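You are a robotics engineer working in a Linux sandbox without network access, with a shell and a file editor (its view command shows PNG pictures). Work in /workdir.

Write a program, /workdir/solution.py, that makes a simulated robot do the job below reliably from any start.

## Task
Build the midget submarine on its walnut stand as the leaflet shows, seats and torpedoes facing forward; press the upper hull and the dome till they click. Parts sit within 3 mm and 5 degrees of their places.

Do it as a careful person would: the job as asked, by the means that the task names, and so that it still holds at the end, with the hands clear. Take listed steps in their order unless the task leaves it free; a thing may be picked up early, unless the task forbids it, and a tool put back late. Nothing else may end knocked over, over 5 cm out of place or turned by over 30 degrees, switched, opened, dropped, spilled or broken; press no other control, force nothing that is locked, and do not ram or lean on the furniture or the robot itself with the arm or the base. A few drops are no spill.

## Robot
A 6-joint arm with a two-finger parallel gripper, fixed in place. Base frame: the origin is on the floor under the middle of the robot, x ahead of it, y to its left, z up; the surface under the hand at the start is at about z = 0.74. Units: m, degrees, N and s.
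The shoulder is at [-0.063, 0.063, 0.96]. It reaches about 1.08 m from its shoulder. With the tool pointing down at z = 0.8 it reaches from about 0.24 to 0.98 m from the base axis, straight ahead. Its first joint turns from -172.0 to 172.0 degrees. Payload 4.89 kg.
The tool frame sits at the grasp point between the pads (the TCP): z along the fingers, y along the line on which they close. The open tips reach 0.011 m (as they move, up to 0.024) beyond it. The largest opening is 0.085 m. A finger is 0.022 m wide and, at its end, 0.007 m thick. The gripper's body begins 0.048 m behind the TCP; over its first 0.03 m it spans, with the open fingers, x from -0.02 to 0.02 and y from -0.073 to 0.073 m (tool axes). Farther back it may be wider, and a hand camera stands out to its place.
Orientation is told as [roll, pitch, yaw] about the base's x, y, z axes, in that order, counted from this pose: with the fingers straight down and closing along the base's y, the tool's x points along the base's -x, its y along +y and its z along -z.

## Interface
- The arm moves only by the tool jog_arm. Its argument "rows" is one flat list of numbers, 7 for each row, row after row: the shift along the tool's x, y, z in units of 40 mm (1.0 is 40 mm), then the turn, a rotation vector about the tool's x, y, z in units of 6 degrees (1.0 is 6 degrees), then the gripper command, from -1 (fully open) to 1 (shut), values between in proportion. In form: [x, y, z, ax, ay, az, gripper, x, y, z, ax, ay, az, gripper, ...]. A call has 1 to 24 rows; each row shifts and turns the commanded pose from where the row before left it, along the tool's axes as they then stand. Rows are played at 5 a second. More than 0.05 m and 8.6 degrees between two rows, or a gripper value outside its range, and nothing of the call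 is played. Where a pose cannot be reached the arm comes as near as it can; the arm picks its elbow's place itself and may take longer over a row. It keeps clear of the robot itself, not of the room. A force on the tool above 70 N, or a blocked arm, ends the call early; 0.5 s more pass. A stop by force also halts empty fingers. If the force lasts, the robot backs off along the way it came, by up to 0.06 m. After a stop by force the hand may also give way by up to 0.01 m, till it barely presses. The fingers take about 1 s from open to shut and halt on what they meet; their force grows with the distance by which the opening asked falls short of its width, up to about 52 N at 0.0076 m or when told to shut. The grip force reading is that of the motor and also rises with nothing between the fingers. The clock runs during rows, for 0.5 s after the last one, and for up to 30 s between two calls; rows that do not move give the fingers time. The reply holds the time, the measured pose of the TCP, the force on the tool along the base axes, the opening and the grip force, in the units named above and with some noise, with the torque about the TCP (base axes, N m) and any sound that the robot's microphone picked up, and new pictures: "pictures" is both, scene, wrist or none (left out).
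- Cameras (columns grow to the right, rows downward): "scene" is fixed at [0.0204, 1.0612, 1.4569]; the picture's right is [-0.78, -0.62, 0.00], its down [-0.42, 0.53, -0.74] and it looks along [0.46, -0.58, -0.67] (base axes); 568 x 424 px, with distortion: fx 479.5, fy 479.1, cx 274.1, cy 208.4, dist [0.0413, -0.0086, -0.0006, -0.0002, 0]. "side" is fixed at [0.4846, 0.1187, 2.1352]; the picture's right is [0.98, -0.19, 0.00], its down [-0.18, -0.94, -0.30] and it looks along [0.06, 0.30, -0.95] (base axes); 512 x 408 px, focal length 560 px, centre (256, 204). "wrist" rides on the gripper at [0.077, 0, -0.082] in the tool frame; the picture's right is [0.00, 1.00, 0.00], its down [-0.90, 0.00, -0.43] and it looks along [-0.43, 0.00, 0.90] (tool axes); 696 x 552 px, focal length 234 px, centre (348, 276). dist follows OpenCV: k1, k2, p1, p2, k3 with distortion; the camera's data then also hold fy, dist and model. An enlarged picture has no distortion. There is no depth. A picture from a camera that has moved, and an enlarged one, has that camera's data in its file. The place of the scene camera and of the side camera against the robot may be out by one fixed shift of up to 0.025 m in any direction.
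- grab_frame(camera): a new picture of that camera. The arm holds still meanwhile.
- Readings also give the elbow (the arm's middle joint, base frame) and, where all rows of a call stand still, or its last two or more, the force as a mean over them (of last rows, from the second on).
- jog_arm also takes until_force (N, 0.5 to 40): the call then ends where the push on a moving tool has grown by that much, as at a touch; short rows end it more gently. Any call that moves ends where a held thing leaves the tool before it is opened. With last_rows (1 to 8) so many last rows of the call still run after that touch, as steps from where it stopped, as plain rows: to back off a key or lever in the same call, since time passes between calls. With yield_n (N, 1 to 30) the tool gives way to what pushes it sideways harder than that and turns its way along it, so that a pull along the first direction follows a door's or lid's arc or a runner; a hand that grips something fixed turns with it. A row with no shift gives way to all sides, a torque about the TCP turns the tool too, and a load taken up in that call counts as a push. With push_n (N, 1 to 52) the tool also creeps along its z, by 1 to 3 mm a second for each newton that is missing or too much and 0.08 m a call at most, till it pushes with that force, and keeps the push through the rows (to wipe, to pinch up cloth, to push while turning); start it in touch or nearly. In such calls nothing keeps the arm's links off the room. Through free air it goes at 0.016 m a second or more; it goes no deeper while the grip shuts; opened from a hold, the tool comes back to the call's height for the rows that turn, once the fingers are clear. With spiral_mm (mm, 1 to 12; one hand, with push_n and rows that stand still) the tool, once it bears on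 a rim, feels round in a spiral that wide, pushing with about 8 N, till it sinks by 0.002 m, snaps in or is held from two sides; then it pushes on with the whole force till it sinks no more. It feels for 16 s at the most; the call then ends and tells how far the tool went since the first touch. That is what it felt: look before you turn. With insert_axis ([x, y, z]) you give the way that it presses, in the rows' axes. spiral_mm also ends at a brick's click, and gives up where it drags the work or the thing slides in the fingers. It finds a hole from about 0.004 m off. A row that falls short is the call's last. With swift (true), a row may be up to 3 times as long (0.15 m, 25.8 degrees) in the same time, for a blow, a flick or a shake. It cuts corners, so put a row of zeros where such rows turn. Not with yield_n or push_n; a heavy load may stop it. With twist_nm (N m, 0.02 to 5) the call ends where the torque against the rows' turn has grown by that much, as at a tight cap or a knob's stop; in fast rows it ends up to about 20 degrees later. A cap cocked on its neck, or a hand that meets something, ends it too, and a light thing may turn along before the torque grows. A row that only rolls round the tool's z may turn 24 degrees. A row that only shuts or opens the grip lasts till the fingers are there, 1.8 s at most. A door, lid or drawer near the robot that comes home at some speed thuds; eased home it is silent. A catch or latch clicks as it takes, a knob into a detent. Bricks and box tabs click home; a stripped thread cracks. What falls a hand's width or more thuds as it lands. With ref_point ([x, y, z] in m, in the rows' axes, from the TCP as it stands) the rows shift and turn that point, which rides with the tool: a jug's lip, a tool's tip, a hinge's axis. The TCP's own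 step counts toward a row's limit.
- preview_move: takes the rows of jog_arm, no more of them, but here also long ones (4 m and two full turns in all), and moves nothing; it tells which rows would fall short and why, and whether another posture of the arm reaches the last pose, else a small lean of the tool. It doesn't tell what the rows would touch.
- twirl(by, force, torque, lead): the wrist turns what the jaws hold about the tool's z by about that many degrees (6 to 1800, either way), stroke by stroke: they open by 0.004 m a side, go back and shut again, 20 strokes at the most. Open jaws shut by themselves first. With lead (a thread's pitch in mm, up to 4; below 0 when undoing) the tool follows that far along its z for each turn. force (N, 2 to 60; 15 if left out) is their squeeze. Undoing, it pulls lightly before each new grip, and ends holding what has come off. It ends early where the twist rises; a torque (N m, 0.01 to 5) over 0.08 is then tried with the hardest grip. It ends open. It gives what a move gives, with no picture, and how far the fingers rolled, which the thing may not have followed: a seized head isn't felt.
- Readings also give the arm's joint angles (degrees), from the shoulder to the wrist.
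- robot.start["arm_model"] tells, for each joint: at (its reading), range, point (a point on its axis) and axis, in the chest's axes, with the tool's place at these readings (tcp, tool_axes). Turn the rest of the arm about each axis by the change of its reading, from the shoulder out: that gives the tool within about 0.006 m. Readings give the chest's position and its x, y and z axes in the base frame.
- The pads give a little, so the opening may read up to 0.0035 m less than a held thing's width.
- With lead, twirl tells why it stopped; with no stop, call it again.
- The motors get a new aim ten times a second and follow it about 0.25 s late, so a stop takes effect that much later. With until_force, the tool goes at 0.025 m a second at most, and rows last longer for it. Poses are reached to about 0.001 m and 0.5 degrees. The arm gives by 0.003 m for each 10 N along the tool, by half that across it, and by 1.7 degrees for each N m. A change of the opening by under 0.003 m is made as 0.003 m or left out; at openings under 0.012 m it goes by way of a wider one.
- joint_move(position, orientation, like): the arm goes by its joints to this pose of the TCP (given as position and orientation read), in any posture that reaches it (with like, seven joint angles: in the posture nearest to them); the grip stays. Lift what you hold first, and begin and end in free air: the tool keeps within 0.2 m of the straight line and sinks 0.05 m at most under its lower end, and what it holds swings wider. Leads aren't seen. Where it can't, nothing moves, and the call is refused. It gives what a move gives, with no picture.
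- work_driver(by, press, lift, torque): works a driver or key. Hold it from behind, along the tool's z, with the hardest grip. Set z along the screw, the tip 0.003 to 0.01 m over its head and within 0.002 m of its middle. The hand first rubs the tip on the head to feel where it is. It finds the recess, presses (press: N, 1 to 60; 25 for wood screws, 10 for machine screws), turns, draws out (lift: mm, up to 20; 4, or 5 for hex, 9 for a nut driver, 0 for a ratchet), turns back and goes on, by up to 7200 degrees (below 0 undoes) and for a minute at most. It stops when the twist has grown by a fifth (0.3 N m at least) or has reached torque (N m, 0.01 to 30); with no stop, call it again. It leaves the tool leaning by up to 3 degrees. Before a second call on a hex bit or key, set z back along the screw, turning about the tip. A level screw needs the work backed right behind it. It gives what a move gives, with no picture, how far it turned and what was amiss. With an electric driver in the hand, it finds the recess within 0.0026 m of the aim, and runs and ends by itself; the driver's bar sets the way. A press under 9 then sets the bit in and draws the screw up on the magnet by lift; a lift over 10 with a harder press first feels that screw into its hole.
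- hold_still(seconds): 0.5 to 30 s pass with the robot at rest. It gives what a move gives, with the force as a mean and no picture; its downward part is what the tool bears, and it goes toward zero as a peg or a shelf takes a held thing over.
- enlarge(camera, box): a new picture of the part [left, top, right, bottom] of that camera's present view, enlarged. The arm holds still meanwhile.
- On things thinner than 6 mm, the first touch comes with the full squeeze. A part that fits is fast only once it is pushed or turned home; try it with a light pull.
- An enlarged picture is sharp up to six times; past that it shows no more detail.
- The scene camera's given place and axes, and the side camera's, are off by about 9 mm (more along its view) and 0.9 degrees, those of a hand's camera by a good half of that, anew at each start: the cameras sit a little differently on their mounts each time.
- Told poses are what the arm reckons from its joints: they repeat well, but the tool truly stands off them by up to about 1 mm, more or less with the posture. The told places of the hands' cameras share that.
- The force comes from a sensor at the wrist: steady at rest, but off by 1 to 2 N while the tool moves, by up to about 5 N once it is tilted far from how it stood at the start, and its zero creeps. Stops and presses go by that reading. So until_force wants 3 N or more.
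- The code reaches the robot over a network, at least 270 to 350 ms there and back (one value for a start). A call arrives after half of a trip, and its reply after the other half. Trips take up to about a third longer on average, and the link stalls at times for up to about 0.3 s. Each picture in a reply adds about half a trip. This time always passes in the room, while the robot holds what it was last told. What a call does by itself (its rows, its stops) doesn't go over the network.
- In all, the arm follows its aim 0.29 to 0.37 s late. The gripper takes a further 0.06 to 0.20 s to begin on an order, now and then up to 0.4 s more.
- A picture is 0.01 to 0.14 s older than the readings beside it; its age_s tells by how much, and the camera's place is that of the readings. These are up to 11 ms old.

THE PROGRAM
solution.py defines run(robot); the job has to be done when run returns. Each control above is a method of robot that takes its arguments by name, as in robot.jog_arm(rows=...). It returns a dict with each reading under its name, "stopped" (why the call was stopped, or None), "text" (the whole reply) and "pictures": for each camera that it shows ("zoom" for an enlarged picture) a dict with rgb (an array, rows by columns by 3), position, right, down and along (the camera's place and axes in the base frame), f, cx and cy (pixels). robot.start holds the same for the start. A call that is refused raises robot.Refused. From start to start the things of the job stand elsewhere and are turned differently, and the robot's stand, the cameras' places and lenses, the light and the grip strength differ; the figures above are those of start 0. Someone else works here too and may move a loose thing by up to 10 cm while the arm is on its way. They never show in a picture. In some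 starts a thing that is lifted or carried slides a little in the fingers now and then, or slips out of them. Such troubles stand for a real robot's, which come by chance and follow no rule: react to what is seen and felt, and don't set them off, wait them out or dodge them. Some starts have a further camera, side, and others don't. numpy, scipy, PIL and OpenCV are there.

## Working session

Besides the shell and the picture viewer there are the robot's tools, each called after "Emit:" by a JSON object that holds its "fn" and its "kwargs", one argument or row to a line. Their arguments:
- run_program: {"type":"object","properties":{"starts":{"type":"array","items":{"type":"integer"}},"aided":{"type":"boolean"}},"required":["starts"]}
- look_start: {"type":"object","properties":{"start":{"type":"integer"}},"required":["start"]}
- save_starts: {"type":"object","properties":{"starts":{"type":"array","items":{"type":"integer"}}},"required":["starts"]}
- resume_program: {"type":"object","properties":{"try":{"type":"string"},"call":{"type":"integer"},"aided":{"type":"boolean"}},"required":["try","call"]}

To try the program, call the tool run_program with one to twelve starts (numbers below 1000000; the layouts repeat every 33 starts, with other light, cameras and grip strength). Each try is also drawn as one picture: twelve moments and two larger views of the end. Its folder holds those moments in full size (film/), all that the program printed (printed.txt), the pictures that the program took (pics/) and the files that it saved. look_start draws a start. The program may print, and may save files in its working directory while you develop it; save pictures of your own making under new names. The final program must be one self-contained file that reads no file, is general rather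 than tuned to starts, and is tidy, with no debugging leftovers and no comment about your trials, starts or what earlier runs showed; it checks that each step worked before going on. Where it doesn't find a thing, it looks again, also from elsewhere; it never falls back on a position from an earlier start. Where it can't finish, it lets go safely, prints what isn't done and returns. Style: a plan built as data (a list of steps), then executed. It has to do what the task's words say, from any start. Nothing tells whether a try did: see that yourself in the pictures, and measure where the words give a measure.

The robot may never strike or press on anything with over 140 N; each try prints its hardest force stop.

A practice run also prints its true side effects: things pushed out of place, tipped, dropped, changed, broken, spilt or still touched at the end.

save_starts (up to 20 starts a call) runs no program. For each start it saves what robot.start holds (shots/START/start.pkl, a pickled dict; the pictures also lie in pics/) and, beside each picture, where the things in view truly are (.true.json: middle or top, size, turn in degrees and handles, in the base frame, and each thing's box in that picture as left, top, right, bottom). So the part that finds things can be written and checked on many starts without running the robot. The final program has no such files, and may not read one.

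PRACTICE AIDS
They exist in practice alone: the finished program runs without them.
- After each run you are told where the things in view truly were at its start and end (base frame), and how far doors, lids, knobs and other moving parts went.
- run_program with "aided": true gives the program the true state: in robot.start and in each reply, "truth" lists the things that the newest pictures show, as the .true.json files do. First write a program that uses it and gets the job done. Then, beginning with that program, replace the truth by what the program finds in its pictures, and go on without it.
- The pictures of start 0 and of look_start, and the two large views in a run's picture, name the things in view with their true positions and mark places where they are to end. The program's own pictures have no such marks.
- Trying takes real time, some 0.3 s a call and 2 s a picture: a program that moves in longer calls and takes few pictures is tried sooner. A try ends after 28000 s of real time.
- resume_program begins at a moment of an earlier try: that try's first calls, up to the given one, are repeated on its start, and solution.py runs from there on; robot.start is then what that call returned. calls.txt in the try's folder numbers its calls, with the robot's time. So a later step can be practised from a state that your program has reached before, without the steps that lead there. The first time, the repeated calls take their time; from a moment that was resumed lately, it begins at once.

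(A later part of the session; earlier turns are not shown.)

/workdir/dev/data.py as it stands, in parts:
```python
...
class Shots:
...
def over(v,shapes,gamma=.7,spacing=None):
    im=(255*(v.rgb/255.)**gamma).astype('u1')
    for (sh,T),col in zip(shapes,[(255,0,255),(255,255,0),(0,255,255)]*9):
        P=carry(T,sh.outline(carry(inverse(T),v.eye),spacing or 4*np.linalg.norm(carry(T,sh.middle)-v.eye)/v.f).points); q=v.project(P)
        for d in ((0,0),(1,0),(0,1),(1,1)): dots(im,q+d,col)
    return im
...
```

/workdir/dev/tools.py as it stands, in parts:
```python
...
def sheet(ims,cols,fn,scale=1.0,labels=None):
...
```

```bash
cd /workdir; cat solution.py dev/wrap.py dev/data.py dev/dims.py dev/d_stand.py dev/p.sh
```

```text
import sys; sys.path.insert(0,'/workdir/dev')
from wrap import *
RUN,CALL,FIRST,LAST='009_start9',129,0,10
def run(robot):
    robot,arm,cam,bench,_=restore(robot,RUN,CALL); pilot=Pilot(arm,bench); scout=Scout(cam,pilot); F=Fitter(scout)
    for step in PLAN[FIRST:LAST]:
        thing=next(t for t in bench.things if t.kind is step.kind and not t.mounted); car=next(t for t in bench.things if t.kind is step.carrier)
        cv=scout.survey_seat(car,step.place); views=scout.examine(thing)
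        goal=car.pose@shift(step.place); goals=[g for tw in (step.kind.twins if step.kind is not NAMEPLATE else [np.eye(4)]) for g in variants(step.kind,goal@tw)]
        plan=plan_carry(bench,arm.linkage,thing,goals,car.pose[:3,:3]@step.way,lambda:[])
        print(step.label,'cost %.1f w %.1f open %d/%d tilt %d'%(plan.cost,plan.width,plan.opening,plan.release,angle((plan.goal@plan.hold)[:3,2],-Z)),'tip',carry(plan.hold,(0,0,tip_depth(plan.width))),'axis',plan.hold[:3,1].round())
        local=inverse(car.pose)@plan.goal
        F.take(thing,plan,views); print('  op',arm.opening,arm.reply['finger_force'])
        scout.sight_load()
        tool,way=F.line_up(step,car,local,cv)
        def where(): return rel(car.pose@shift(step.place),arm.pose@inverse(pilot.hold)@inverse(local)@shift(step.place))
        print('  lined',where(),'carrier tilt %.2f'%angle(car.pose[:3,2],Z))
        arm.play([],3); f0=arm.force
        for off in ((0,0),(.7,0),(-.7,0),(0,.7),(0,-.7)):
            t2=car.pose@shift(*off,0)@inverse(car.pose)@tool
            if any(off):
                up=shift(-way*F.stand_off(tool,way,step.depth+7))@t2; arm.move(up,step=10); arm.settle(up,way,np.zeros((1,3)),.3)
            arm.feel(shift(way*4)@t2,6,1.5); print('  in',off,where(),arm.force-f0)
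            if (tool[:3,3]-arm.pose[:3,3])@way<step.depth-2.5: break
        out=[]
        for k in range(14):
            arm.play([shift(way)@arm.aim],3); d=(tool[:3,3]-arm.pose[:3,3])@way; f=-(arm.force-f0)@way; out.append('%.1f:%.0f'%(d,f))
            if f>22: break
        print('  push',' '.join(out),where()); out=[]
        for k in range(12):
            arm.play([shift(-way*(2 if f>6 else 1))@arm.aim],3); d=(tool[:3,3]-arm.pose[:3,3])@way; f=-(arm.force-f0)@way; out.append('%.1f:%.0f'%(d,f))
            if f<-2.5 or f<1.5 and len(out)>2 and float(out[-3].split(':')[1])<1.5: break
        print('  pull',' '.join(out))
        arm.feel(shift(way*5)@tool,12,1); print('  again',where())
        scout.sight_load()
        F.let_go(plan.release); thing.mounted=True; car.riders.append(thing)
        views=scout.close_ups(thing); r=fit(thing.kind.shape,thing.pose,views,bench.blockers(thing)); thing.move(r.pose)
        r2=refit(car,views,bench.blockers(car)); print('  verify %.2f %.2f'%(r.support,r2.support),rel(r2.pose@shift(step.place),r.pose@inverse(local)@shift(step.place)),'carrier',rel(car.pose,r2.pose))
        checkpoint(robot,cam,bench,tag=step.label)
    print('.\n'*900)
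"""dev wrapper: logging proxy, checkpoints"""
import sys,pickle,time,os,traceback; sys.path.insert(0,'/workdir/dev')
import sol
from sol import *
np.set_printoptions(suppress=True,precision=2,linewidth=200)
KINDS={k.name:k for k in INVENTORY}
class Proxy:
    def __init__(s,robot,start=None,n=0):
        s.r=robot; s.start=start or robot.start; s.n=n; s.Refused=robot.Refused; s.verbose=False
    def __getattr__(s,name):
        f=getattr(s.r,name)
        def g(**k):
            rep=f(**k); s.n+=1
            if rep.get('stopped') or s.verbose and name!='enlarge' or 'click' in rep['text'] or 'thud' in rep['text']:
                print('   #%d %s t=%.1f'%(s.n,name,rep['time_s']),{a:b for a,b in k.items() if a!='rows'},len(k.get('rows',[]))//7,np.array(rep['position'])*1000,rep['orientation'],'F',rep['wrist_force'],'M',rep['moment'],'op',rep['opening'],rep['finger_force'],'|',rep['stopped'],[l for l in rep['text'].split('\n') if 'sound' in l.lower() or 'hear' in l.lower()])
            return rep
        return g
SHOTS=[]
_shoot=Camera.shoot
def shoot(self,*a,**k):
    v=_shoot(self,*a,**k); v.n=self.arm.robot.n
    with open('shots.pkl','ab') as f: pickle.dump(dict(n=v.n,f=v.f,centre=v.centre,tool=v.tool,opening=v.opening,mount=self.mount,cast=v.cast),f)
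    return v
Camera.shoot=shoot
def dump_bench(b):
    ix={id(t):i for i,t in enumerate(b.things)}
    return dict(mat=b.mat,things=[(t.kind.name,t.pose,t.mounted,[ix[id(r)] for r in t.riders]) for t in b.things],
        fixtures=[(f.kind.shape.solids,f.pose) for f in b.fixtures[1:]],leaflet=b.leaflet and b.leaflet.solids)
def load_bench(d):
    b=Bench(d['mat']); b.things=[Thing(KINDS[n],p) for n,p,_,_ in d['things']]
    for t,(_,_,m,r) in zip(b.things,d['things']): t.mounted=m; t.riders=[b.things[i] for i in r]
    for so,p in d['fixtures']: b.add_fixture(Shape(so),p)
    b.leaflet=d['leaflet'] and Shape(d['leaflet'])
    return b
def checkpoint(robot,cam,bench,extra=None,tag=''):
    if not os.path.exists('start.pkl'): pickle.dump(robot.start,open('start.pkl','wb'))
    pickle.dump(dict(n=robot.n,mount=cam.mount,bench=dump_bench(bench),asked=cam.arm.asked,extra=extra),open('ck%d.pkl'%robot.n,'wb'))
    print('== checkpoint',robot.n,tag,'t=%.0f cpu=%.0f'%(cam.arm.reply['time_s'],time.process_time()))
def restore(robot,run,n):
    d=pickle.load(open(f'/workdir/runs/{run}/ck{n}.pkl','rb'))
    px=Proxy(robot,pickle.load(open(f'/workdir/runs/{run}/start.pkl','rb')),n)
    arm=Arm(px); arm.note(robot.start); arm.aim=arm.pose; arm.asked=d['asked']; cam=Camera(arm); cam.mount=d['mount']
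    return px,arm,cam,load_bench(d['bench']),d['extra']
def rel(ref,T):
    D=inverse(ref)@T; return 't%s r%s'%(D[:3,3].round(2),np.degrees(spin_vector(D)).round(2))
def show_bench(b):
    for t in b.things: print('  ',t.kind.name,carry(inverse(b.mat),t.middle).round(1),'tilt %.1f'%angle(t.pose[:3,2],Z),'base',t.middle.round(1))
    print('   rests',[carry(inverse(b.mat),f.middle).round().tolist() for f in b.fixtures[1:]])
_fit=sol.fit
FITLOG=[False]
def logged(cls,name):
    f=getattr(cls,name)
    def g(self,*a,**k):
        def fit2(shape,guess,views,*b,**c):
            r=_fit(shape,guess,views,*b,**c); print('    %s #%s: %s sup %.2f len %d drift %s'%(name,views[-1].n,rel(guess,r.pose),r.support,r.length,r.drift))
            with open('fits.pkl','ab') as fh: pickle.dump(dict(name=name,kind=next(k.name for k in INVENTORY if k.shape is shape),guess=guess,pose=r.pose,drift=r.drift,views=[v.n for v in views]),fh)
            return r
        old=sol.fit; sol.fit=fit2
        try: return f(self,*a,**k)
        finally: sol.fit=old
    setattr(cls,name,g)
for n in ('sight','sight_load','survey_seat'): logged(Scout,n)
import sys,pickle,time,glob; sys.path.insert(0,'/workdir/dev')
from sol import *
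from tools import sheet
np.set_printoptions(suppress=True,precision=2,linewidth=170)
def unpack(d,mount=CAMERA_MOUNT,cast=None):
    p=dict(rgb=cv2.imdecode(d['png'],1),f=d['f'],cx=d['centre'][0]+.5,cy=d['centre'][1]+.5,right=X,down=Y,along=Z,position=X)
    v=View(p,d.get('cast',cast)); v.pose,v.tool,v.opening=d['tool']@mount,d['tool'],d['opening']; return v
def load(run):
    L=pickle.load(open(f'/workdir/runs/{run}/log.pkl','rb'))
    cast=unpack(L['wide'][2]).cast
    for k in ('wide','close','views'):
        if k in L: L[k]=[unpack(d,L.get('mount',CAMERA_MOUNT),cast) for d in L[k]]
    return L
def dots(im,q,c=(255,0,255)):
    q=np.round(q).astype(int); ok=(q[:,0]>=0)&(q[:,1]>=0)&(q[:,0]<im.shape[1])&(q[:,1]<im.shape[0]); im[q[ok,1],q[ok,0]]=c; return im
def loadcal(run):
    import os
    L=load(run); fn=f'/workdir/runs/{run}/cal.pkl'
    if not os.path.exists(fn): pickle.dump(calibrate(L['wide'],L['close'],L['rough']),open(fn,'wb'))
    L['mount'],L['mat']=pickle.load(open(fn,'rb'))
    for v in L['wide']+L['close']+L['views']: v.pose=v.tool@L['mount']
    return L
def crop(v,c,span_,n=200,shapes=(),gamma=.75):
    z=unit(c-v.eye); x=unit(np.cross(z,Z if abs(z[2])<.97 else Y)); R=np.array([x,np.cross(z,x),z]).T; f=n*np.linalg.norm(c-v.eye)/span_
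    K=lambda f,c:np.array([[f,0,c[0]],[0,f,c[1]],[0,0,1]]); cc=np.array([n/2-.5]*2)
    im=cv2.warpPerspective(v.rgb,K(v.f,v.centre)@v.pose[:3,:3].T@R@np.linalg.inv(K(f,cc)),(n,n),flags=cv2.INTER_CUBIC|cv2.WARP_INVERSE_MAP)
    im=(255*(im/255.)**gamma).astype('u1')
    for (sh,T),col in zip(shapes,[(255,0,255),(255,255,0),(0,255,255)]*9):
        P=(carry(T,sh.outline(carry(inverse(T),v.eye),span_/n*3).points)-v.eye)@R; dots(im,P[:,:2]/P[:,2:]*f+cc,col)
    return im
def seeing(views,c,n=4,margin=20):
    vs=[v for v in views if v.shows(v.project(c),margin)]
    return sorted(vs,key=lambda v:np.linalg.norm(v.eye-c)/v.f)[:n]
import json
NAMES={'lower hull':lower_hull,'blue electric motor':motor,'green diesel engine':engine,'cream bulkhead':bulkhead,'crew seat':seat,'red battery bank':battery,'conning tower':tower,'silver periscope':periscope,'black air mast':mast,'bow casing':casing,'tail fin':fin,'ring propeller':propeller,'red-nosed torpedo':torpedo}
def truth(k):
    T={}
    for fn in glob.glob(f'/workdir/shots/{k%33}/pics/*.true.json'):
        for t in json.load(open(fn))['things']: T[(t['name'],tuple(t['centre']))]=t
    return list(T.values())
def plot(x,y,n=300,equal=False):
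    x,y=np.asarray(x,float),np.asarray(y,float)
    im=np.full((n,n,3),255,'u1'); fx=lambda a:int(10+(a-x.min())/(np.ptp(x)+1e-9)*(n-20)); fy=lambda b:int(n-20-(b-y.min())/(np.ptp(y)+1e-9)*(n-40))
    cv2.line(im,(fx(0),0),(fx(0),n),(200,200,200)); cv2.line(im,(0,fy(0)),(n,fy(0)),(200,200,200))
    for a,b in zip(x,y): cv2.circle(im,(fx(a),fy(b)),2,(0,0,200),-1)
    cv2.putText(im,'x %.2f..%.2f y %.2f..%.2f'%(x.min(),x.max(),y.min(),y.max()),(5,n-4),0,.4,(200,0,0)); cv2.rectangle(im,(0,0),(n-1,n-1),(0,0,0)); return im
KINDS={k.name:k for k in INVENTORY}
def unpickle_all(fn):
    out=[]
    with open(fn,'rb') as f:
        while True:
            try: out.append(pickle.load(f))
            except EOFError: return out
class Shots:
    def __init__(s,run):
        s.dir=glob.glob(f'/workdir/runs/{run}*')[0]; s.meta={d['n']:d for d in unpickle_all(s.dir+'/shots.pkl')}
        s.files={int(f.split('/')[-1].split('_')[0]):f for f in glob.glob(s.dir+'/pics/*_zoom.png')}
        s.files=dict(zip(sorted(s.meta),[s.files[k] for k in sorted(s.files)][-len(s.meta):])); s.off=0
    def __getitem__(s,n):
        d=s.meta[n]; p=dict(rgb=cv2.imread(s.files[n-s.off])[...,::-1].copy(),f=d['f'],cx=d['centre'][0]+.5,cy=d['centre'][1]+.5,right=X,down=Y,along=Z,position=X)
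        v=View(p,d['cast']); v.pose,v.tool,v.opening,v.n=d['tool']@d['mount'],d['tool'],d['opening'],n; return v
    @property
    def fits(s): return unpickle_all(s.dir+'/fits.pkl')
def over(v,shapes,gamma=.7,spacing=None):
    im=(255*(v.rgb/255.)**gamma).astype('u1')
    for (sh,T),col in zip(shapes,[(255,0,255),(255,255,0),(0,255,255)]*9):
        P=carry(T,sh.outline(carry(inverse(T),v.eye),spacing or 4*np.linalg.norm(carry(T,sh.middle)-v.eye)/v.f).points); q=v.project(P)
        for d in ((0,0),(1,0),(0,1),(1,1)): dots(im,q+d,col)
    return im
def rel(ref,T):
    D=inverse(ref)@T; return 't%s r%s'%(D[:3,3].round(2),np.degrees(spin_vector(D)).round(2))
"""fit model dimensions: groups = [(pose, views, blockers)]"""
from data import *
def allpts(solids): return np.concatenate([b.points for s in solids for b in [s]+s.holes])
def fitdims(builder,p0,groups,fixed=(),reaches=(2.5,1.5,1,.6,.5),poseslack=(3,3,3,3,3,3),sig=1.5,drift=.3,quiet=False):
    names=[n for n in p0 if n not in fixed]; p=dict(p0); poses=[g[0] for g in groups]; nv=sum(len(g[1]) for g in groups); dr=np.zeros((nv,3)); N=len(names); G=len(groups)
    for reach in reaches:
        sh=Shape(builder(**p)); P=allpts(sh.solids); dP=np.array([(allpts(list(builder(**{**p,n:p[n]+.01})))-P)/.01 for n in names]).reshape(N,-1,3)
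        a,b=sh.lines[:2]; ia,ib=[np.array([np.linalg.norm(P-q,axis=1).argmin() for q in e]) for e in (a,b)]
        rows=[]; vi=0
        for gi,(_,views,bl) in enumerate(groups):
            T=poses[gi]; mid=carry(T,sh.middle)
            for v in views:
                o=sh.outline(carry(inverse(T),v.eye),np.clip(sh.radius/60,.5,1.5)); W=carry(T,o.points); seen=v.shows(v.project(W),4)
                seen[seen]=~hidden(W[seen],v.eye,[(gripper(round(v.opening)),v.tool),*bl]); q,al,ac=[x[seen] for x in o]; W=W[seen]
                if len(q)>5:
                    s=np.clip(np.einsum('plk,lk->pl',q[:,None]-a,b-a)/np.sum((b-a)**2,1),0,1); k=np.linalg.norm(a+s[...,None]*(b-a)-q[:,None],axis=2).argmin(1); s=s[np.arange(len(q)),k]
                    J=np.zeros((len(q),N+6*G+3*nv)); J[:,:N]=np.einsum('npk,pk->pn',dP[:,ia[k]]*(1-s)[:,None]+dP[:,ib[k]]*s[:,None],ac)
                    al,ac=al@T[:3,:3].T,ac@T[:3,:3].T; J[:,N+6*gi:N+6*gi+6]=np.c_[ac,np.cross(W-mid,ac)]; J[:,N+6*G+3*vi:N+6*G+3*vi+3]=-ac
                    gr=np.linalg.norm(W-v.eye,axis=1)/v.f; rows.append((J,*edge_offsets(v,W-dr[vi],al,ac,max(reach,1.5*gr.min())),gr))
                vi+=1
        J,off,cl,gr=map(np.concatenate,zip(*rows))
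        sl=np.r_[[sig]*N,np.tile(np.r_[poseslack[:3],np.radians(poseslack[3:])],G),[drift]*(3*nv)]; H=np.diag(20/sl**2)
        gone=np.r_[[p[n]-p0[n] for n in names],np.concatenate([np.r_[carry(T,sh.middle)-carry(g[0],sh.middle),spin_vector(T@inverse(g[0]))] for T,g in zip(poses,groups)]),dr.ravel()]
        x=np.zeros(len(gone)); tol=np.maximum(.35*reach,.6*gr)
        for _ in range(8):
            w=cl/(1+((off-J@x)/tol)**2)**2/(.02+gr**2); A=(J.T*w)@J+H; x=np.linalg.solve(A,(J.T*w)@off-H@gone)
        for i,n in enumerate(names): p[n]+=x[i]
        for gi in range(G): d=x[N+6*gi:N+6*gi+6]; poses[gi]=shift(d[:3])@about(carry(poses[gi],sh.middle),frame(spin(d[3:])))@poses[gi]
        dr+=x[N+6*G:].reshape(-1,3)
    sd=np.sqrt(np.diag(np.linalg.inv(A))*20)
    print(builder.__name__,' '.join('%s=%.2f(%.2f)'%(n,p[n],sd[i]) for i,n in enumerate(names)),'sup %.2f'%np.mean(np.exp(-((off-J@x)/np.maximum(.35,gr))**2)*np.minimum(2*cl,1)),'drift rms',dr.std(0).round(2))
    return p,poses,dr,Shape(builder(**p))
import sys; sys.path.insert(0,'/workdir/dev')
from dims import *
S=Shots('016'); ck=pickle.load(open('runs/009_start9/ck129.pkl','rb')); mat=ck['bench']['mat']
def st(x0,x1,y0,y1,h,bev,b0,b1,by,bw,bh,s0,s1,sw,p0,p1,p2,p3,pw,ph,k0,k1,kw,kz,py):
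    yield Solid(box((x0,x1),(y0,y1),(0,h),bev),"walnut")
    yield Solid(box((b0,b1),(by-bw,by+bw),(h,bh)),"walnut",[box((s0,s1),(by-sw,by+sw),(h-.1,bh+.2))])
    for pillar in ((p0,p1),(p2,p3)):
        yield Solid(box(pillar,(py-pw,py+pw),(h,ph)),"brass",[box((k0,k1),(py-kw,py+kw),(kz,ph+.2))])
p0=dict(x0=-125.5,x1=125.5,y0=-20.5,y1=85,h=18,bev=2,b0=-40,b1=40,by=-12,bw=6,bh=25,s0=-35.7,s1=35.7,sw=2.4,p0=-66,p1=-40,p2=60,p3=86,pw=12,ph=46,k0=-60.4,k1=80.4,kw=8.5,kz=38,py=40)
T=mat@shift(0,.5,-.4); V=[S[n] for n in sorted(S.meta) if n<179]
bl=[(KINDS[n].shape,P) for n,P,_,_ in ck['bench']['things'] if n!='stand']
p,poses,dr,sh=fitdims(st,p0,[(T,V,bl)],fixed=('py',),poseslack=(1,1,.5,.01,.01,.2),sig=.7,reaches=(1.5,1,.6,.5))
print(rel(mat,poses[0]))
def pl(hx,t,z0,z1): yield Solid(box(hx,t,(z0,z1)),'brass')
P=[q for n,q,_,_ in ck['bench']['things'] if n=='nameplate'][0]; S4=Shots('014')
rests=[(Shape([Solid(box(13,(y-2,y+2),(-2,5)),'wood') for y in (-4.3,4.3)]),P)]
p,ps,_,_=fitdims(pl,dict(hx=35,t=1.8,z0=0,z1=21.9),[(P,[S[n] for n in (135,141,147,154,160,166,172)]+[S4[n] for n in (137,139,141)],rests)],fixed=('z1',),reaches=(2.5,1.5,1,.6)); print(rel(mat,ps[0]))
V=[S[n] for n in sorted(S.meta) if n>225]
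H=shift(611.3,533.7,821)@turn(Z,-49)
lev=(10,10,10,.01,.01,30)
r=fit(LOWER_HULL.shape,H,V,reaches=(4,3,2,1.2,.7)); print('hull',r.support,rel(mat,r.pose))
s=fit(sh,r.pose@shift(0,-40,-71.5),V,[(LOWER_HULL.shape,r.pose)],reaches=(3,2,1.2,.7)); print('stand',s.support,rel(mat,s.pose),'hull in stand',rel(s.pose,r.pose))
sheet([over(v,[(LOWER_HULL.shape,r.pose),(sh,s.pose)],spacing=1.5) for v in V[:2]],2,'/tmp/a.png',1)
#!/bin/bash
# print a run's log without the noise
d=$(ls -d /workdir/runs/${1}* | tail -1); grep -v '^\.$' $d/printed.txt | sed 's/the force on the tool changed by.*got//' | cut -c1-${2:-200}
```

```bash
cd /workdir; dev/p.sh 017 | head -70; ls runs/017_start9 | head -30; cat dev/tools.py
```

```text
    survey_seat #135: t[-0.17  0.23 -0.03] r[-0.   -0.   -0.08] sup 0.66 len 999 drift [-0.51  0.25 -0.25]
nameplate cost 0.0 w 4.1 open 14/10 tilt 0 tip [0.   0.   8.31] axis [0. 1. 0.]
    sight #141: t[-0.04  0.06  0.01] r[ 0.07 -0.02 -0.  ] sup 0.82 len 197 drift [ 0.   -0.09 -0.  ]
    sight #141: t[-0.01  0.    0.  ] r[ 0. -0.  0.] sup 0.76 len 145 drift [ 0.02 -0.03 -0.02]
  op 4.0 40.7
    sight_load #145: t[-0.13  0.12  0.  ] r[-0.02  0.01 -0.02] sup 0.75 len 89 drift [-0.33 -0.35 -0.03]
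    sight_load #147: t[-0.5   0.02 -0.  ] r[-0.01  0.   -0.03] sup 0.81 len 95 drift [ 0.01 -0.11  0.05]
    sight #148: t[0.04 0.09 0.05] r[-0.   -0.    0.01] sup 0.66 len 807 drift [-0.19 -0.14 -0.12]
    sight #148: t[0.   0.01 0.01] r[ 0.  0. -0.] sup 0.69 len 325 drift [-0.05 -0.04 -0.04]
  lined t[ 0.38  0.14 17.99] r[-0.12 -0.13 -0.03] carrier tilt 0.00
   #151 jog_arm t=305.2 {'until_force': 6} 16 [583.3 497.7 803.9] [-0.2, -0.4, -45.1] F [-0.3, 0.7, 0.2] M [-0.08, -0.02, 0.0] op 0.004 39.6 | stopped in row 13:  []
  in (0, 0) t[0.1  0.09 3.49] r[-0.22 -0.13 -0.03] [-0.1  0.1  0.6]
  push 3.5:3 3.5:5 3.5:10 3.4:9 3.3:11 3.2:13 3.2:15 3.1:18 3.1:19 3.0:19 3.0:22 2.8:23 t[0.22 0.41 2.79] r[-0.02 -0.23  0.07]
  pull 2.8:22 2.8:17 2.7:13 2.7:9 2.6:3 2.7:0 2.9:1 4.1:-0
   #172 jog_arm t=342.4 {'until_force': 12} 11 [583.3 497.7 803.2] [0.2, -0.4, -45.1] F [0.2, 0.2, 0.6] M [-0.08, 0.07, 0.0] op 0.004 40.5 | stopped in row 9:  []
  again t[0.09 0.32 2.79] r[ 0.18 -0.13 -0.03]
    sight_load #173: t[0.22 0.01 0.  ] r[-0.    0.02 -0.03] sup 0.67 len 95 drift [-0.05  0.   -0.03]
  verify 0.84 0.68 t[-1.59  0.97  1.66] r[0.76 0.65 0.51] carrier t[-0.37 -0.27 -0.42] r[-0.   -0.    0.18]
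== checkpoint 179 nameplate t=355 cpu=4
    survey_seat #185: t[-0.01 -0.82 -0.42] r[0.   0.   0.16] sup 0.72 len 1099 drift [-0.12 -0.52 -0.13]
lower hull cost 0.0 w 48.0 open 58/54 tilt 0 tip [ 12.   0. -13.] axis [0. 1. 0.]
    sight #191: t[0.06 0.28 0.08] r[-0.04 -0.05 -0.06] sup 0.69 len 2483 drift [-0.37 -0.25 -0.18]
    sight #191: t[0.   0.01 0.02] r[-0.    0.   -0.01] sup 0.70 len 2222 drift [-0.03 -0.03 -0.06]
  op 47.7 43.1
    sight_load #196: t[0.12 0.12 0.01] r[-0.03  0.   -0.  ] sup 0.65 len 1932 drift [-0.32 -0.29 -0.18]
    sight_load #198: t[ 0.03  0.01 -0.  ] r[-0.02  0.07  0.01] sup 0.63 len 1949 drift [-0.01 -0.   -0.1 ]
    sight #199: t[-0.01 -0.87  0.77] r[-0.   -0.   -0.19] sup 0.64 len 408 drift [ 0.04 -0.03 -0.02]
    sight #199: t[-0.01  0.    0.  ] r[-0.  0. -0.] sup 0.68 len 378 drift [ 0.02 -0.03 -0.02]
  lined t[-0.3   0.06 18.42] r[-0.15 -0.45 -0.14] carrier tilt 0.00
   #204 jog_arm t=404.3 {'until_force': 6} 17 [627.4 526.5 839. ] [-0.1, 0.2, -45.3] F [0.1, 0.1, 0.4] M [0.02, 0.08, 0.01] op 0.0477 42.8 | stopped in row 11:  []
  in (0, 0) t[-0.31  0.27  8.52] r[-0.15  0.05 -0.14] [ 0.7 -0.6  1.5]
   #208 jog_arm t=412.2 {'until_force': 6} 16 [628.1 525.5 838.8] [0.3, 0.1, -45.2] F [0.1, 1.0, 0.5] M [-0.16, 0.04, 0.01] op 0.0477 42.5 | stopped in row 10:  []
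  in (0.7, 0) t[0.91 0.1  8.31] r[ 0.25 -0.05 -0.04] [0.7 0.3 1.6]
   #210 jog_arm t=416.5 {'until_force': 6} 16 [626.7 526.6 838.8] [-0.2, 0.1, -45.1] F [0.5, 0.5, 0.2] M [-0.07, 0.05, 0.01] op 0.0477 42.6 | stopped in row 10:  []
  in (-0.7, 0) t[-0.86 -0.21  8.3 ] r[-0.25 -0.05  0.06] [ 1.1 -0.2  1.3]
   #213 jog_arm t=422.7 {'until_force': 6} 16 [628.3 526.5 838.5] [0.3, 0.2, -45.0] F [0.5, 0.9, -1.4] M [-0.06, 0.01, 0.04] op 0.0477 42.8 | stopped in row 10:  []
  in (0, 0.7) t[0.32 0.91 8.03] r[0.25 0.05 0.16] [ 1.1  0.2 -0.3]
   #217 jog_arm t=430.6 {'until_force': 6} 16 [626.8 525.7 839. ] [-0.2, 0.0, -45.0] F [1.0, 1.6, -0.2] M [-0.22, 0.08, 0.0] op 0.0477 42.8 | stopped in row 10:  []
  in (0, -0.7) t[-0.14 -0.8   8.48] r[-0.25 -0.15  0.16] [1.6 0.9 0.9]
  push 8.5:4 8.5:6 8.5:7 8.5:10 8.5:11 8.5:13 8.5:15 8.4:17 8.4:19 8.4:21 8.3:22 t[-0.07 -0.17  8.28] r[-0.35 -0.15  0.16]
  pull 8.3:18 8.3:15 8.1:11 8.1:7 8.1:3 8.2:1 8.8:-0 10.5:-1
   #237 jog_arm t=465.9 {'until_force': 12} 17 [627.3 526.1 838.8] [0.2, 0.0, -45.3] F [0.3, 0.8, 0.3] M [-0.13, 0.03, 0.02] op 0.0477 43.0 | stopped in row 9:  []
  again t[-0.06 -0.04  8.28] r[ 0.15 -0.15 -0.14]
    sight_load #238: t[ 0.01 -0.   -0.02] r[-0.02  0.17 -0.01] sup 0.63 len 1949 drift [ 0.02  0.01 -0.12]
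  verify 0.25 0.46 t[0.63 1.61 6.34] r[-3.49 -0.48 -0.26] carrier t[ 0.41 -0.05 -1.1 ] r[ 0.  -0.   0.2]
== checkpoint 244 lower hull t=477 cpu=8
    survey_seat #250: t[-0.24  1.66 -3.7 ] r[-2.91  0.49  0.14] sup 0.55 len 1534 drift [-0.27  0.44 -0.17]
motor cost 0.2 w 21.1 open 31/27 tilt 6 tip [ 0. -0. 14.] axis [-1. -0.  0.]
    sight #256: t[ 0.32 -0.12 -0.16] r[0.18 0.03 0.08] sup 0.72 len 329 drift [0.5  0.18 0.1 ]
    sight #256: t[ 0.01 -0.01  0.01] r[0. 0. 0.] sup 0.46 len 288 drift [ 0.06  0.01 -0.03]
  op 20.8 42.7
    sight_load #260: t[-0.15  0.12  0.01] r[ 0.08 -0.03 -0.01] sup 0.80 len 242 drift [-0.45 -0.45 -0.13]
    sight_load #262: t[ 0.   -0.07  0.  ] r[ 0.01 -0.    0.  ] sup 0.79 len 243 drift [ 0.    0.   -0.09]
    sight #263: t[-0.09  0.8  -0.43] r[ 0.07 -0.05 -0.01] sup 0.71 len 1222 drift [ 0.19 -0.06  0.02]
    sight #263: t[-0.02 -0.    0.01] r[0. 0. 0.] sup 0.68 len 329 drift [ 0.08 -0.06 -0.03]
  lined t[ 0.29 -0.38 21.75] r[ 0.03 -0.11  0.09] carrier tilt 6.33
   #270 jog_arm t=532.1 {'until_force': 6} 19 [574.5 589.  848.1] [0.0, 6.4, 45.0] F [1.1, 1.3, 1.0] M [-0.06, 0.12, -0.02] op 0.0208 43.4 | stopped in row 19:  []
  in (0, 0) t[-0.21  0.2  -0.21] r[ 0.03 -0.01  0.09] [0.7 1.2 1. ]
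  push -0.3:3 -0.4:5 -0.5:7 -0.6:9 -0.9:10 -1.0:10 -1.2:12 -1.3:14 -1.4:16 -1.5:18 -1.6:20 -1.6:22 -1.7:22 -1.8:24 t[-1.15  0.92 -1.78] r[ 0.53 -0.4  -0.01]
  pull -1.7:22 -1.7:17 -1.8:14 -1.7:11 -1.6:7 -1.6:3 -1.3:2 -0.4:0 0.6:0 1.7:-0
  again t[-0.7   0.7  -1.58] r[ 0.23 -0.01  0.09]
    sight_load #296: t[-0.  -0.1  0. ] r[ 0.02  0.   -0.  ] sup 0.69 len 243 drift [ 0.01  0.   -0.08]
  verify 0.76 0.77 t[0.07 1.23 0.05] r[ 3.11 -0.26 -0.28] carrier t[-0.41  1.06  2.34] r[ 0.22 -3.4   0.06]
== checkpoint 302 motor t=588 cpu=11
    survey_seat #308: t[-0.44  0.98  2.17] r[ 0.24 -3.37 -0.02] sup 0.68 len 1527 drift [0.43 0.06 0.25]
engine cost 0.0 w 25.2 open 35/31 tilt 6 tip [-0.   -0.   12.71] axis [0. 1. 0.]
    sight #314: t[-0.04  0.16  0.03] r[-0.11 -0.03  0.07] sup 0.66 len 579 drift [-0.1  -0.26 -0.07]
    sight #314: t[-0.01  0.    0.01] r[-0. -0.  0.] sup 0.67 len 597 drift [ 0.02 -0.02 -0.06]
  op 25.3 42.8
    sight_load #319: t[0.08 0.13 0.  ] r[-0.04  0.04 -0.01] sup 0.65 len 571 drift [-0.33 -0.47 -0.01]
calls.txt
ck179.pkl
ck244.pkl
ck302.pkl
ck355.pkl
film
film.png
fits.pkl
pics
printed.txt
shots.pkl
solution.py
start.pkl
import sys; sys.path.insert(0,'/workdir/dev')
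from lib import *
import cv2
def sheet(ims,cols,fn,scale=1.0,labels=None):
    ims=[cv2.resize(np.ascontiguousarray(i),None,fx=scale,fy=scale,interpolation=cv2.INTER_AREA if scale<1 else cv2.INTER_CUBIC) for i in ims]
    h=max(i.shape[0] for i in ims); w=max(i.shape[1] for i in ims)
    rows=(len(ims)+cols-1)//cols
    out=np.zeros((rows*h,cols*w,3),'u1')
    for k,i in enumerate(ims):
        if i.ndim==2: i=np.dstack([i]*3)
        i=i.copy()
        cv2.putText(i,str(labels[k] if labels else k),(3,16),0,.55,(255,255,0),1)
        out[k//cols*h:k//cols*h+i.shape[0],k%cols*w:k%cols*w+i.shape[1]]=i
    cv2.imwrite(fn,out[...,::-1])
T9=dict(motor=(-255.5,-15.6,14),battery=(-181.5,-20.6,12),seat=(-186.5,56.4,14),engine=(-235.5,75.4,14),bulk=(-254.5,150.4,16),
 torpa=(-175,150,15),torpb=(-50,150,15),pa=(-42,45,25),slot=(15,-15,15),pb=(88,45,25),mast=(190.5,91.4,22),dome=(208,53,10),peri=(289.5,75.4,35),
 tower=(355.5,-22.6,19),fin=(264.5,-37.6,17),casing=(186.5,-39.6,6),plate=(150,-57,10),prop=(75.5,-45.6,14),
 up4=(310,-130,15),up3=(230,-130,20),up2=(150,-130,20),up1=(70,-130,15),lo4=(-60,-111,25),lo3=(-140,-111,25),lo2=(-220,-111,25),lo1=(-315,-111,25))
def virt(v,X,span,n=400,h=None,gain=True):
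    """virtual upright camera centred on X, span mm wide"""
    h=h or n
    z=np.array(X,float)-v['t']; d=np.linalg.norm(z); z/=d
    x=np.cross(z,[0,0,1]) if abs(z[2])<.97 else np.cross(z,[0,1,0]); x/=np.linalg.norm(x); y=np.cross(z,x)
    R=np.array([x,y,z]).T; f=n*d/span; c=np.array([n/2-.5,h/2-.5])
    K=lambda f,c:np.array([[f,0,c[0]],[0,f,c[1]],[0,0,1]])
    H=K(v['f'],v['c'])@v['R'].T@R@np.linalg.inv(K(f,c))
    im=cv2.warpPerspective(v['rgb'],H,(n,h),flags=cv2.INTER_CUBIC|cv2.WARP_INVERSE_MAP)
    if gain: im=(255*(im/255.)**.7).astype('u1')
    return dict(rgb=im,R=R,t=v['t'],f=f,c=c)
def vp(v,X):
    Y=(np.asarray(X,float)-v['t'])@v['R']; return Y[...,:2]/Y[...,2:]*v['f']+v['c']
```

```bash
cd /workdir; dev/p.sh 016 | tail -30; ls runs/016_start9 runs/016_start9/film; python - <<'E'
import sys; sys.path.insert(0,'dev')
from data import *
S=Shots('016'); print(sorted(S.meta)); print([round(S.meta[n]['f']/234,1) for n in sorted(S.meta)])
S=Shots('017'); print(sorted(S.meta)); print([round(S.meta[n]['f']/234,1) for n in sorted(S.meta)])
sheet([over(S[n],[]) for n in (181,184,199,238)],2,'/tmp/a.png',1)
E
```

```text
   #205 jog_arm t=372.3 {'until_force': 6} 16 [628.8 527.5 833.6] [0.9, 0.2, 135.1] F [0.3, 0.7, 0.2] M [-0.11, 0.0, -0.01] op 0.0477 42.7 | stopped in row 15:  []
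  in (1, 0) t[1.1  0.37 1.72] r[-0.08  0.31  0.08] [0.3 0.7 0.2]
   #209 jog_arm t=380.1 {'until_force': 6} 16 [627.2 528.1 839. ] [0.7, 0.3, 135.2] F [0.2, -0.2, -1.2] M [-0.03, 0.02, 0.02] op 0.0477 43.1 | stopped in row 11:  []
  in (-1, 0) t[-0.37 -0.4   7.11] r[0.12 0.21 0.17] [ 0.2 -0.2 -1.2]
   #213 jog_arm t=388.1 {'until_force': 6} 16 [628.  528.4 839. ] [0.7, 0.3, 135.1] F [0.5, 0.2, 0.8] M [0.07, 0.13, -0.03] op 0.0477 42.5 | stopped in row 12:  []
  in (0, 1) t[-0.02  0.4   7.11] r[0.12 0.21 0.07] [0.5 0.2 0.8]
   #216 jog_arm t=394.5 {'until_force': 6} 16 [628.  526.6 837.4] [0.4, 0.4, 135.0] F [2.6, 0.4, -1.0] M [-0.08, -0.1, 0.1] op 0.0477 42.6 | stopped in row 13:  []
  in (0, -1) t[ 1.25 -0.78  5.46] r[ 0.42  0.11 -0.03] [ 2.6  0.4 -1. ]
   #220 jog_arm t=402.4 {'until_force': 6} 16 [629.9 527.5 839.3] [0.7, 1.1, 135.2] F [-0.6, 0.3, 0.5] M [-0.1, -0.08, 0.01] op 0.0477 42.7 | stopped in row 11:  []
  in (2, 1.5) t[2.1  1.09 7.24] r[ 0.12 -0.59  0.16] [-0.6  0.3  0.5]
   #221 jog_arm t=417.1 {'push_n': 12, 'spiral_mm': 4} 3 [619.3 524.6 830.2] [1.3, 0.8, 130.9] F [0.0, -1.2, 5.2] M [-0.18, -0.08, -0.01] op 0.0477 42.4 | None []
time_s: 417.1
position: [0.6193, 0.5246, 0.8302]
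orientation: [1.3, 0.8, 130.9]
wrist_force: [0.0, -1.2, 5.2]
mean force: [-0.51, 0.38, 6.15]
moment: [-0.18, -0.08, -0.01]
opening: 0.0477
finger_force: 42.4
joint angles: [33.4, 47.0, 0.0, 69.7, 115.5, 91.0, -97.5]
elbow: [0.316, 0.1771, 1.25]
joints allow a turn about the tool's z of: [270.0, -70.0]
the tool went since the first touch: [-0.0098, -0.0025, -0.0032]
chest position: [0.0, -0.0001, 0.9598]
chest axes: [[1.0, 0.0, 0.0001], [0.0, 1.0, 0.0001], [-0.0001, -0.0001, 1.0]]
  in t[-3.53 -7.58 -1.84] r[-0.54 -0.22 -4.13] [ 0.  -1.2  5.2]
   #222 jog_arm t=418.8 {} 4 [619.3 524.6 830.2] [1.3, 0.8, 130.9] F [1.2, -1.3, 3.7] M [-0.17, -0.09, 0.01] op 0.0477 42.9 | None []
    sight_load #223: t[-0.17  0.03 -0.02] r[0.01 0.22 0.13] sup 0.55 len 2114 drift [-0.02 -0.06 -0.09]
   #224 jog_arm t=421.7 {} 2 [619.3 524.6 830.1] [1.3, 0.8, 130.9] F [0.3, 0.3, -0.7] M [-0.03, 0.07, 0.01] op 0.0544 0.0 | None []
   #225 jog_arm t=423.6 {} 5 [619.2 526.  859.8] [1.3, 0.8, 130.9] F [-0.5, 0.8, 0.0] M [-0.13, -0.02, 0.0] op 0.0544 0.0 | None []
runs/016_start9:
calls.txt
film
film.png
fits.pkl
pics
printed.txt
shots.pkl
solution.py

runs/016_start9/film:
00_263s.png
01_277s.png
02_292s.png
03_308s.png
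04_327s.png
05_344s.png
06_344s.png
07_363s.png
08_383s.png
09_417s.png
10_440s.png
11_442s.png
[131, 132, 133, 134, 135, 137, 138, 139, 140, 141, 143, 144, 145, 146, 147, 150, 151, 152, 153, 154, 156, 157, 158, 159, 160, 162, 163, 164, 165, 166, 168, 169, 170, 171, 172, 174, 175, 177, 178, 180, 182, 184, 188, 190, 191, 223, 227, 228, 229, 231, 232, 233, 235, 236, 237]
[6.0, 6.0, 4.6, 1.5, 3.2, 6.0, 5.8, 4.4, 1.2, 1.9, 6.0, 4.5, 5.3, 1.2, 3.4, 6.0, 6.0, 5.8, 1.3, 6.0, 5.5, 6.0, 5.3, 1.2, 6.0, 6.0, 6.0, 4.3, 1.2, 6.0, 6.0, 6.0, 5.3, 2.1, 5.2, 5.6, 1.9, 5.1, 1.7, 2.0, 2.2, 1.1, 1.0, 1.0, 1.0, 1.0, 6.0, 6.0, 1.3, 6.0, 6.0, 1.5, 6.0, 6.0, 1.5]
[131, 132, 134, 135, 137, 139, 141, 145, 147, 148, 173, 177, 179, 181, 182, 184, 185, 187, 189, 191, 196, 198, 199, 238, 242, 244, 246, 247, 249, 250, 252, 254, 256, 260, 262, 263, 296, 300, 302, 304, 305, 307, 308, 310, 312, 314, 319, 321, 322, 348, 352, 355, 357, 358, 360, 361]
[5.3, 1.9, 5.2, 1.5, 5.4, 5.2, 4.0, 3.5, 3.5, 2.9, 3.5, 3.9, 5.2, 5.2, 1.6, 5.3, 1.6, 1.7, 2.0, 1.2, 1.1, 1.1, 1.1, 1.1, 1.6, 2.2, 5.2, 1.5, 5.3, 1.4, 6.0, 6.0, 6.0, 6.0, 6.0, 5.1, 6.0, 6.0, 6.0, 5.2, 1.5, 5.3, 1.4, 6.0, 5.5, 5.9, 4.9, 5.0, 4.3, 5.0, 5.9, 5.8, 5.9, 1.5, 5.3, 1.4]
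```

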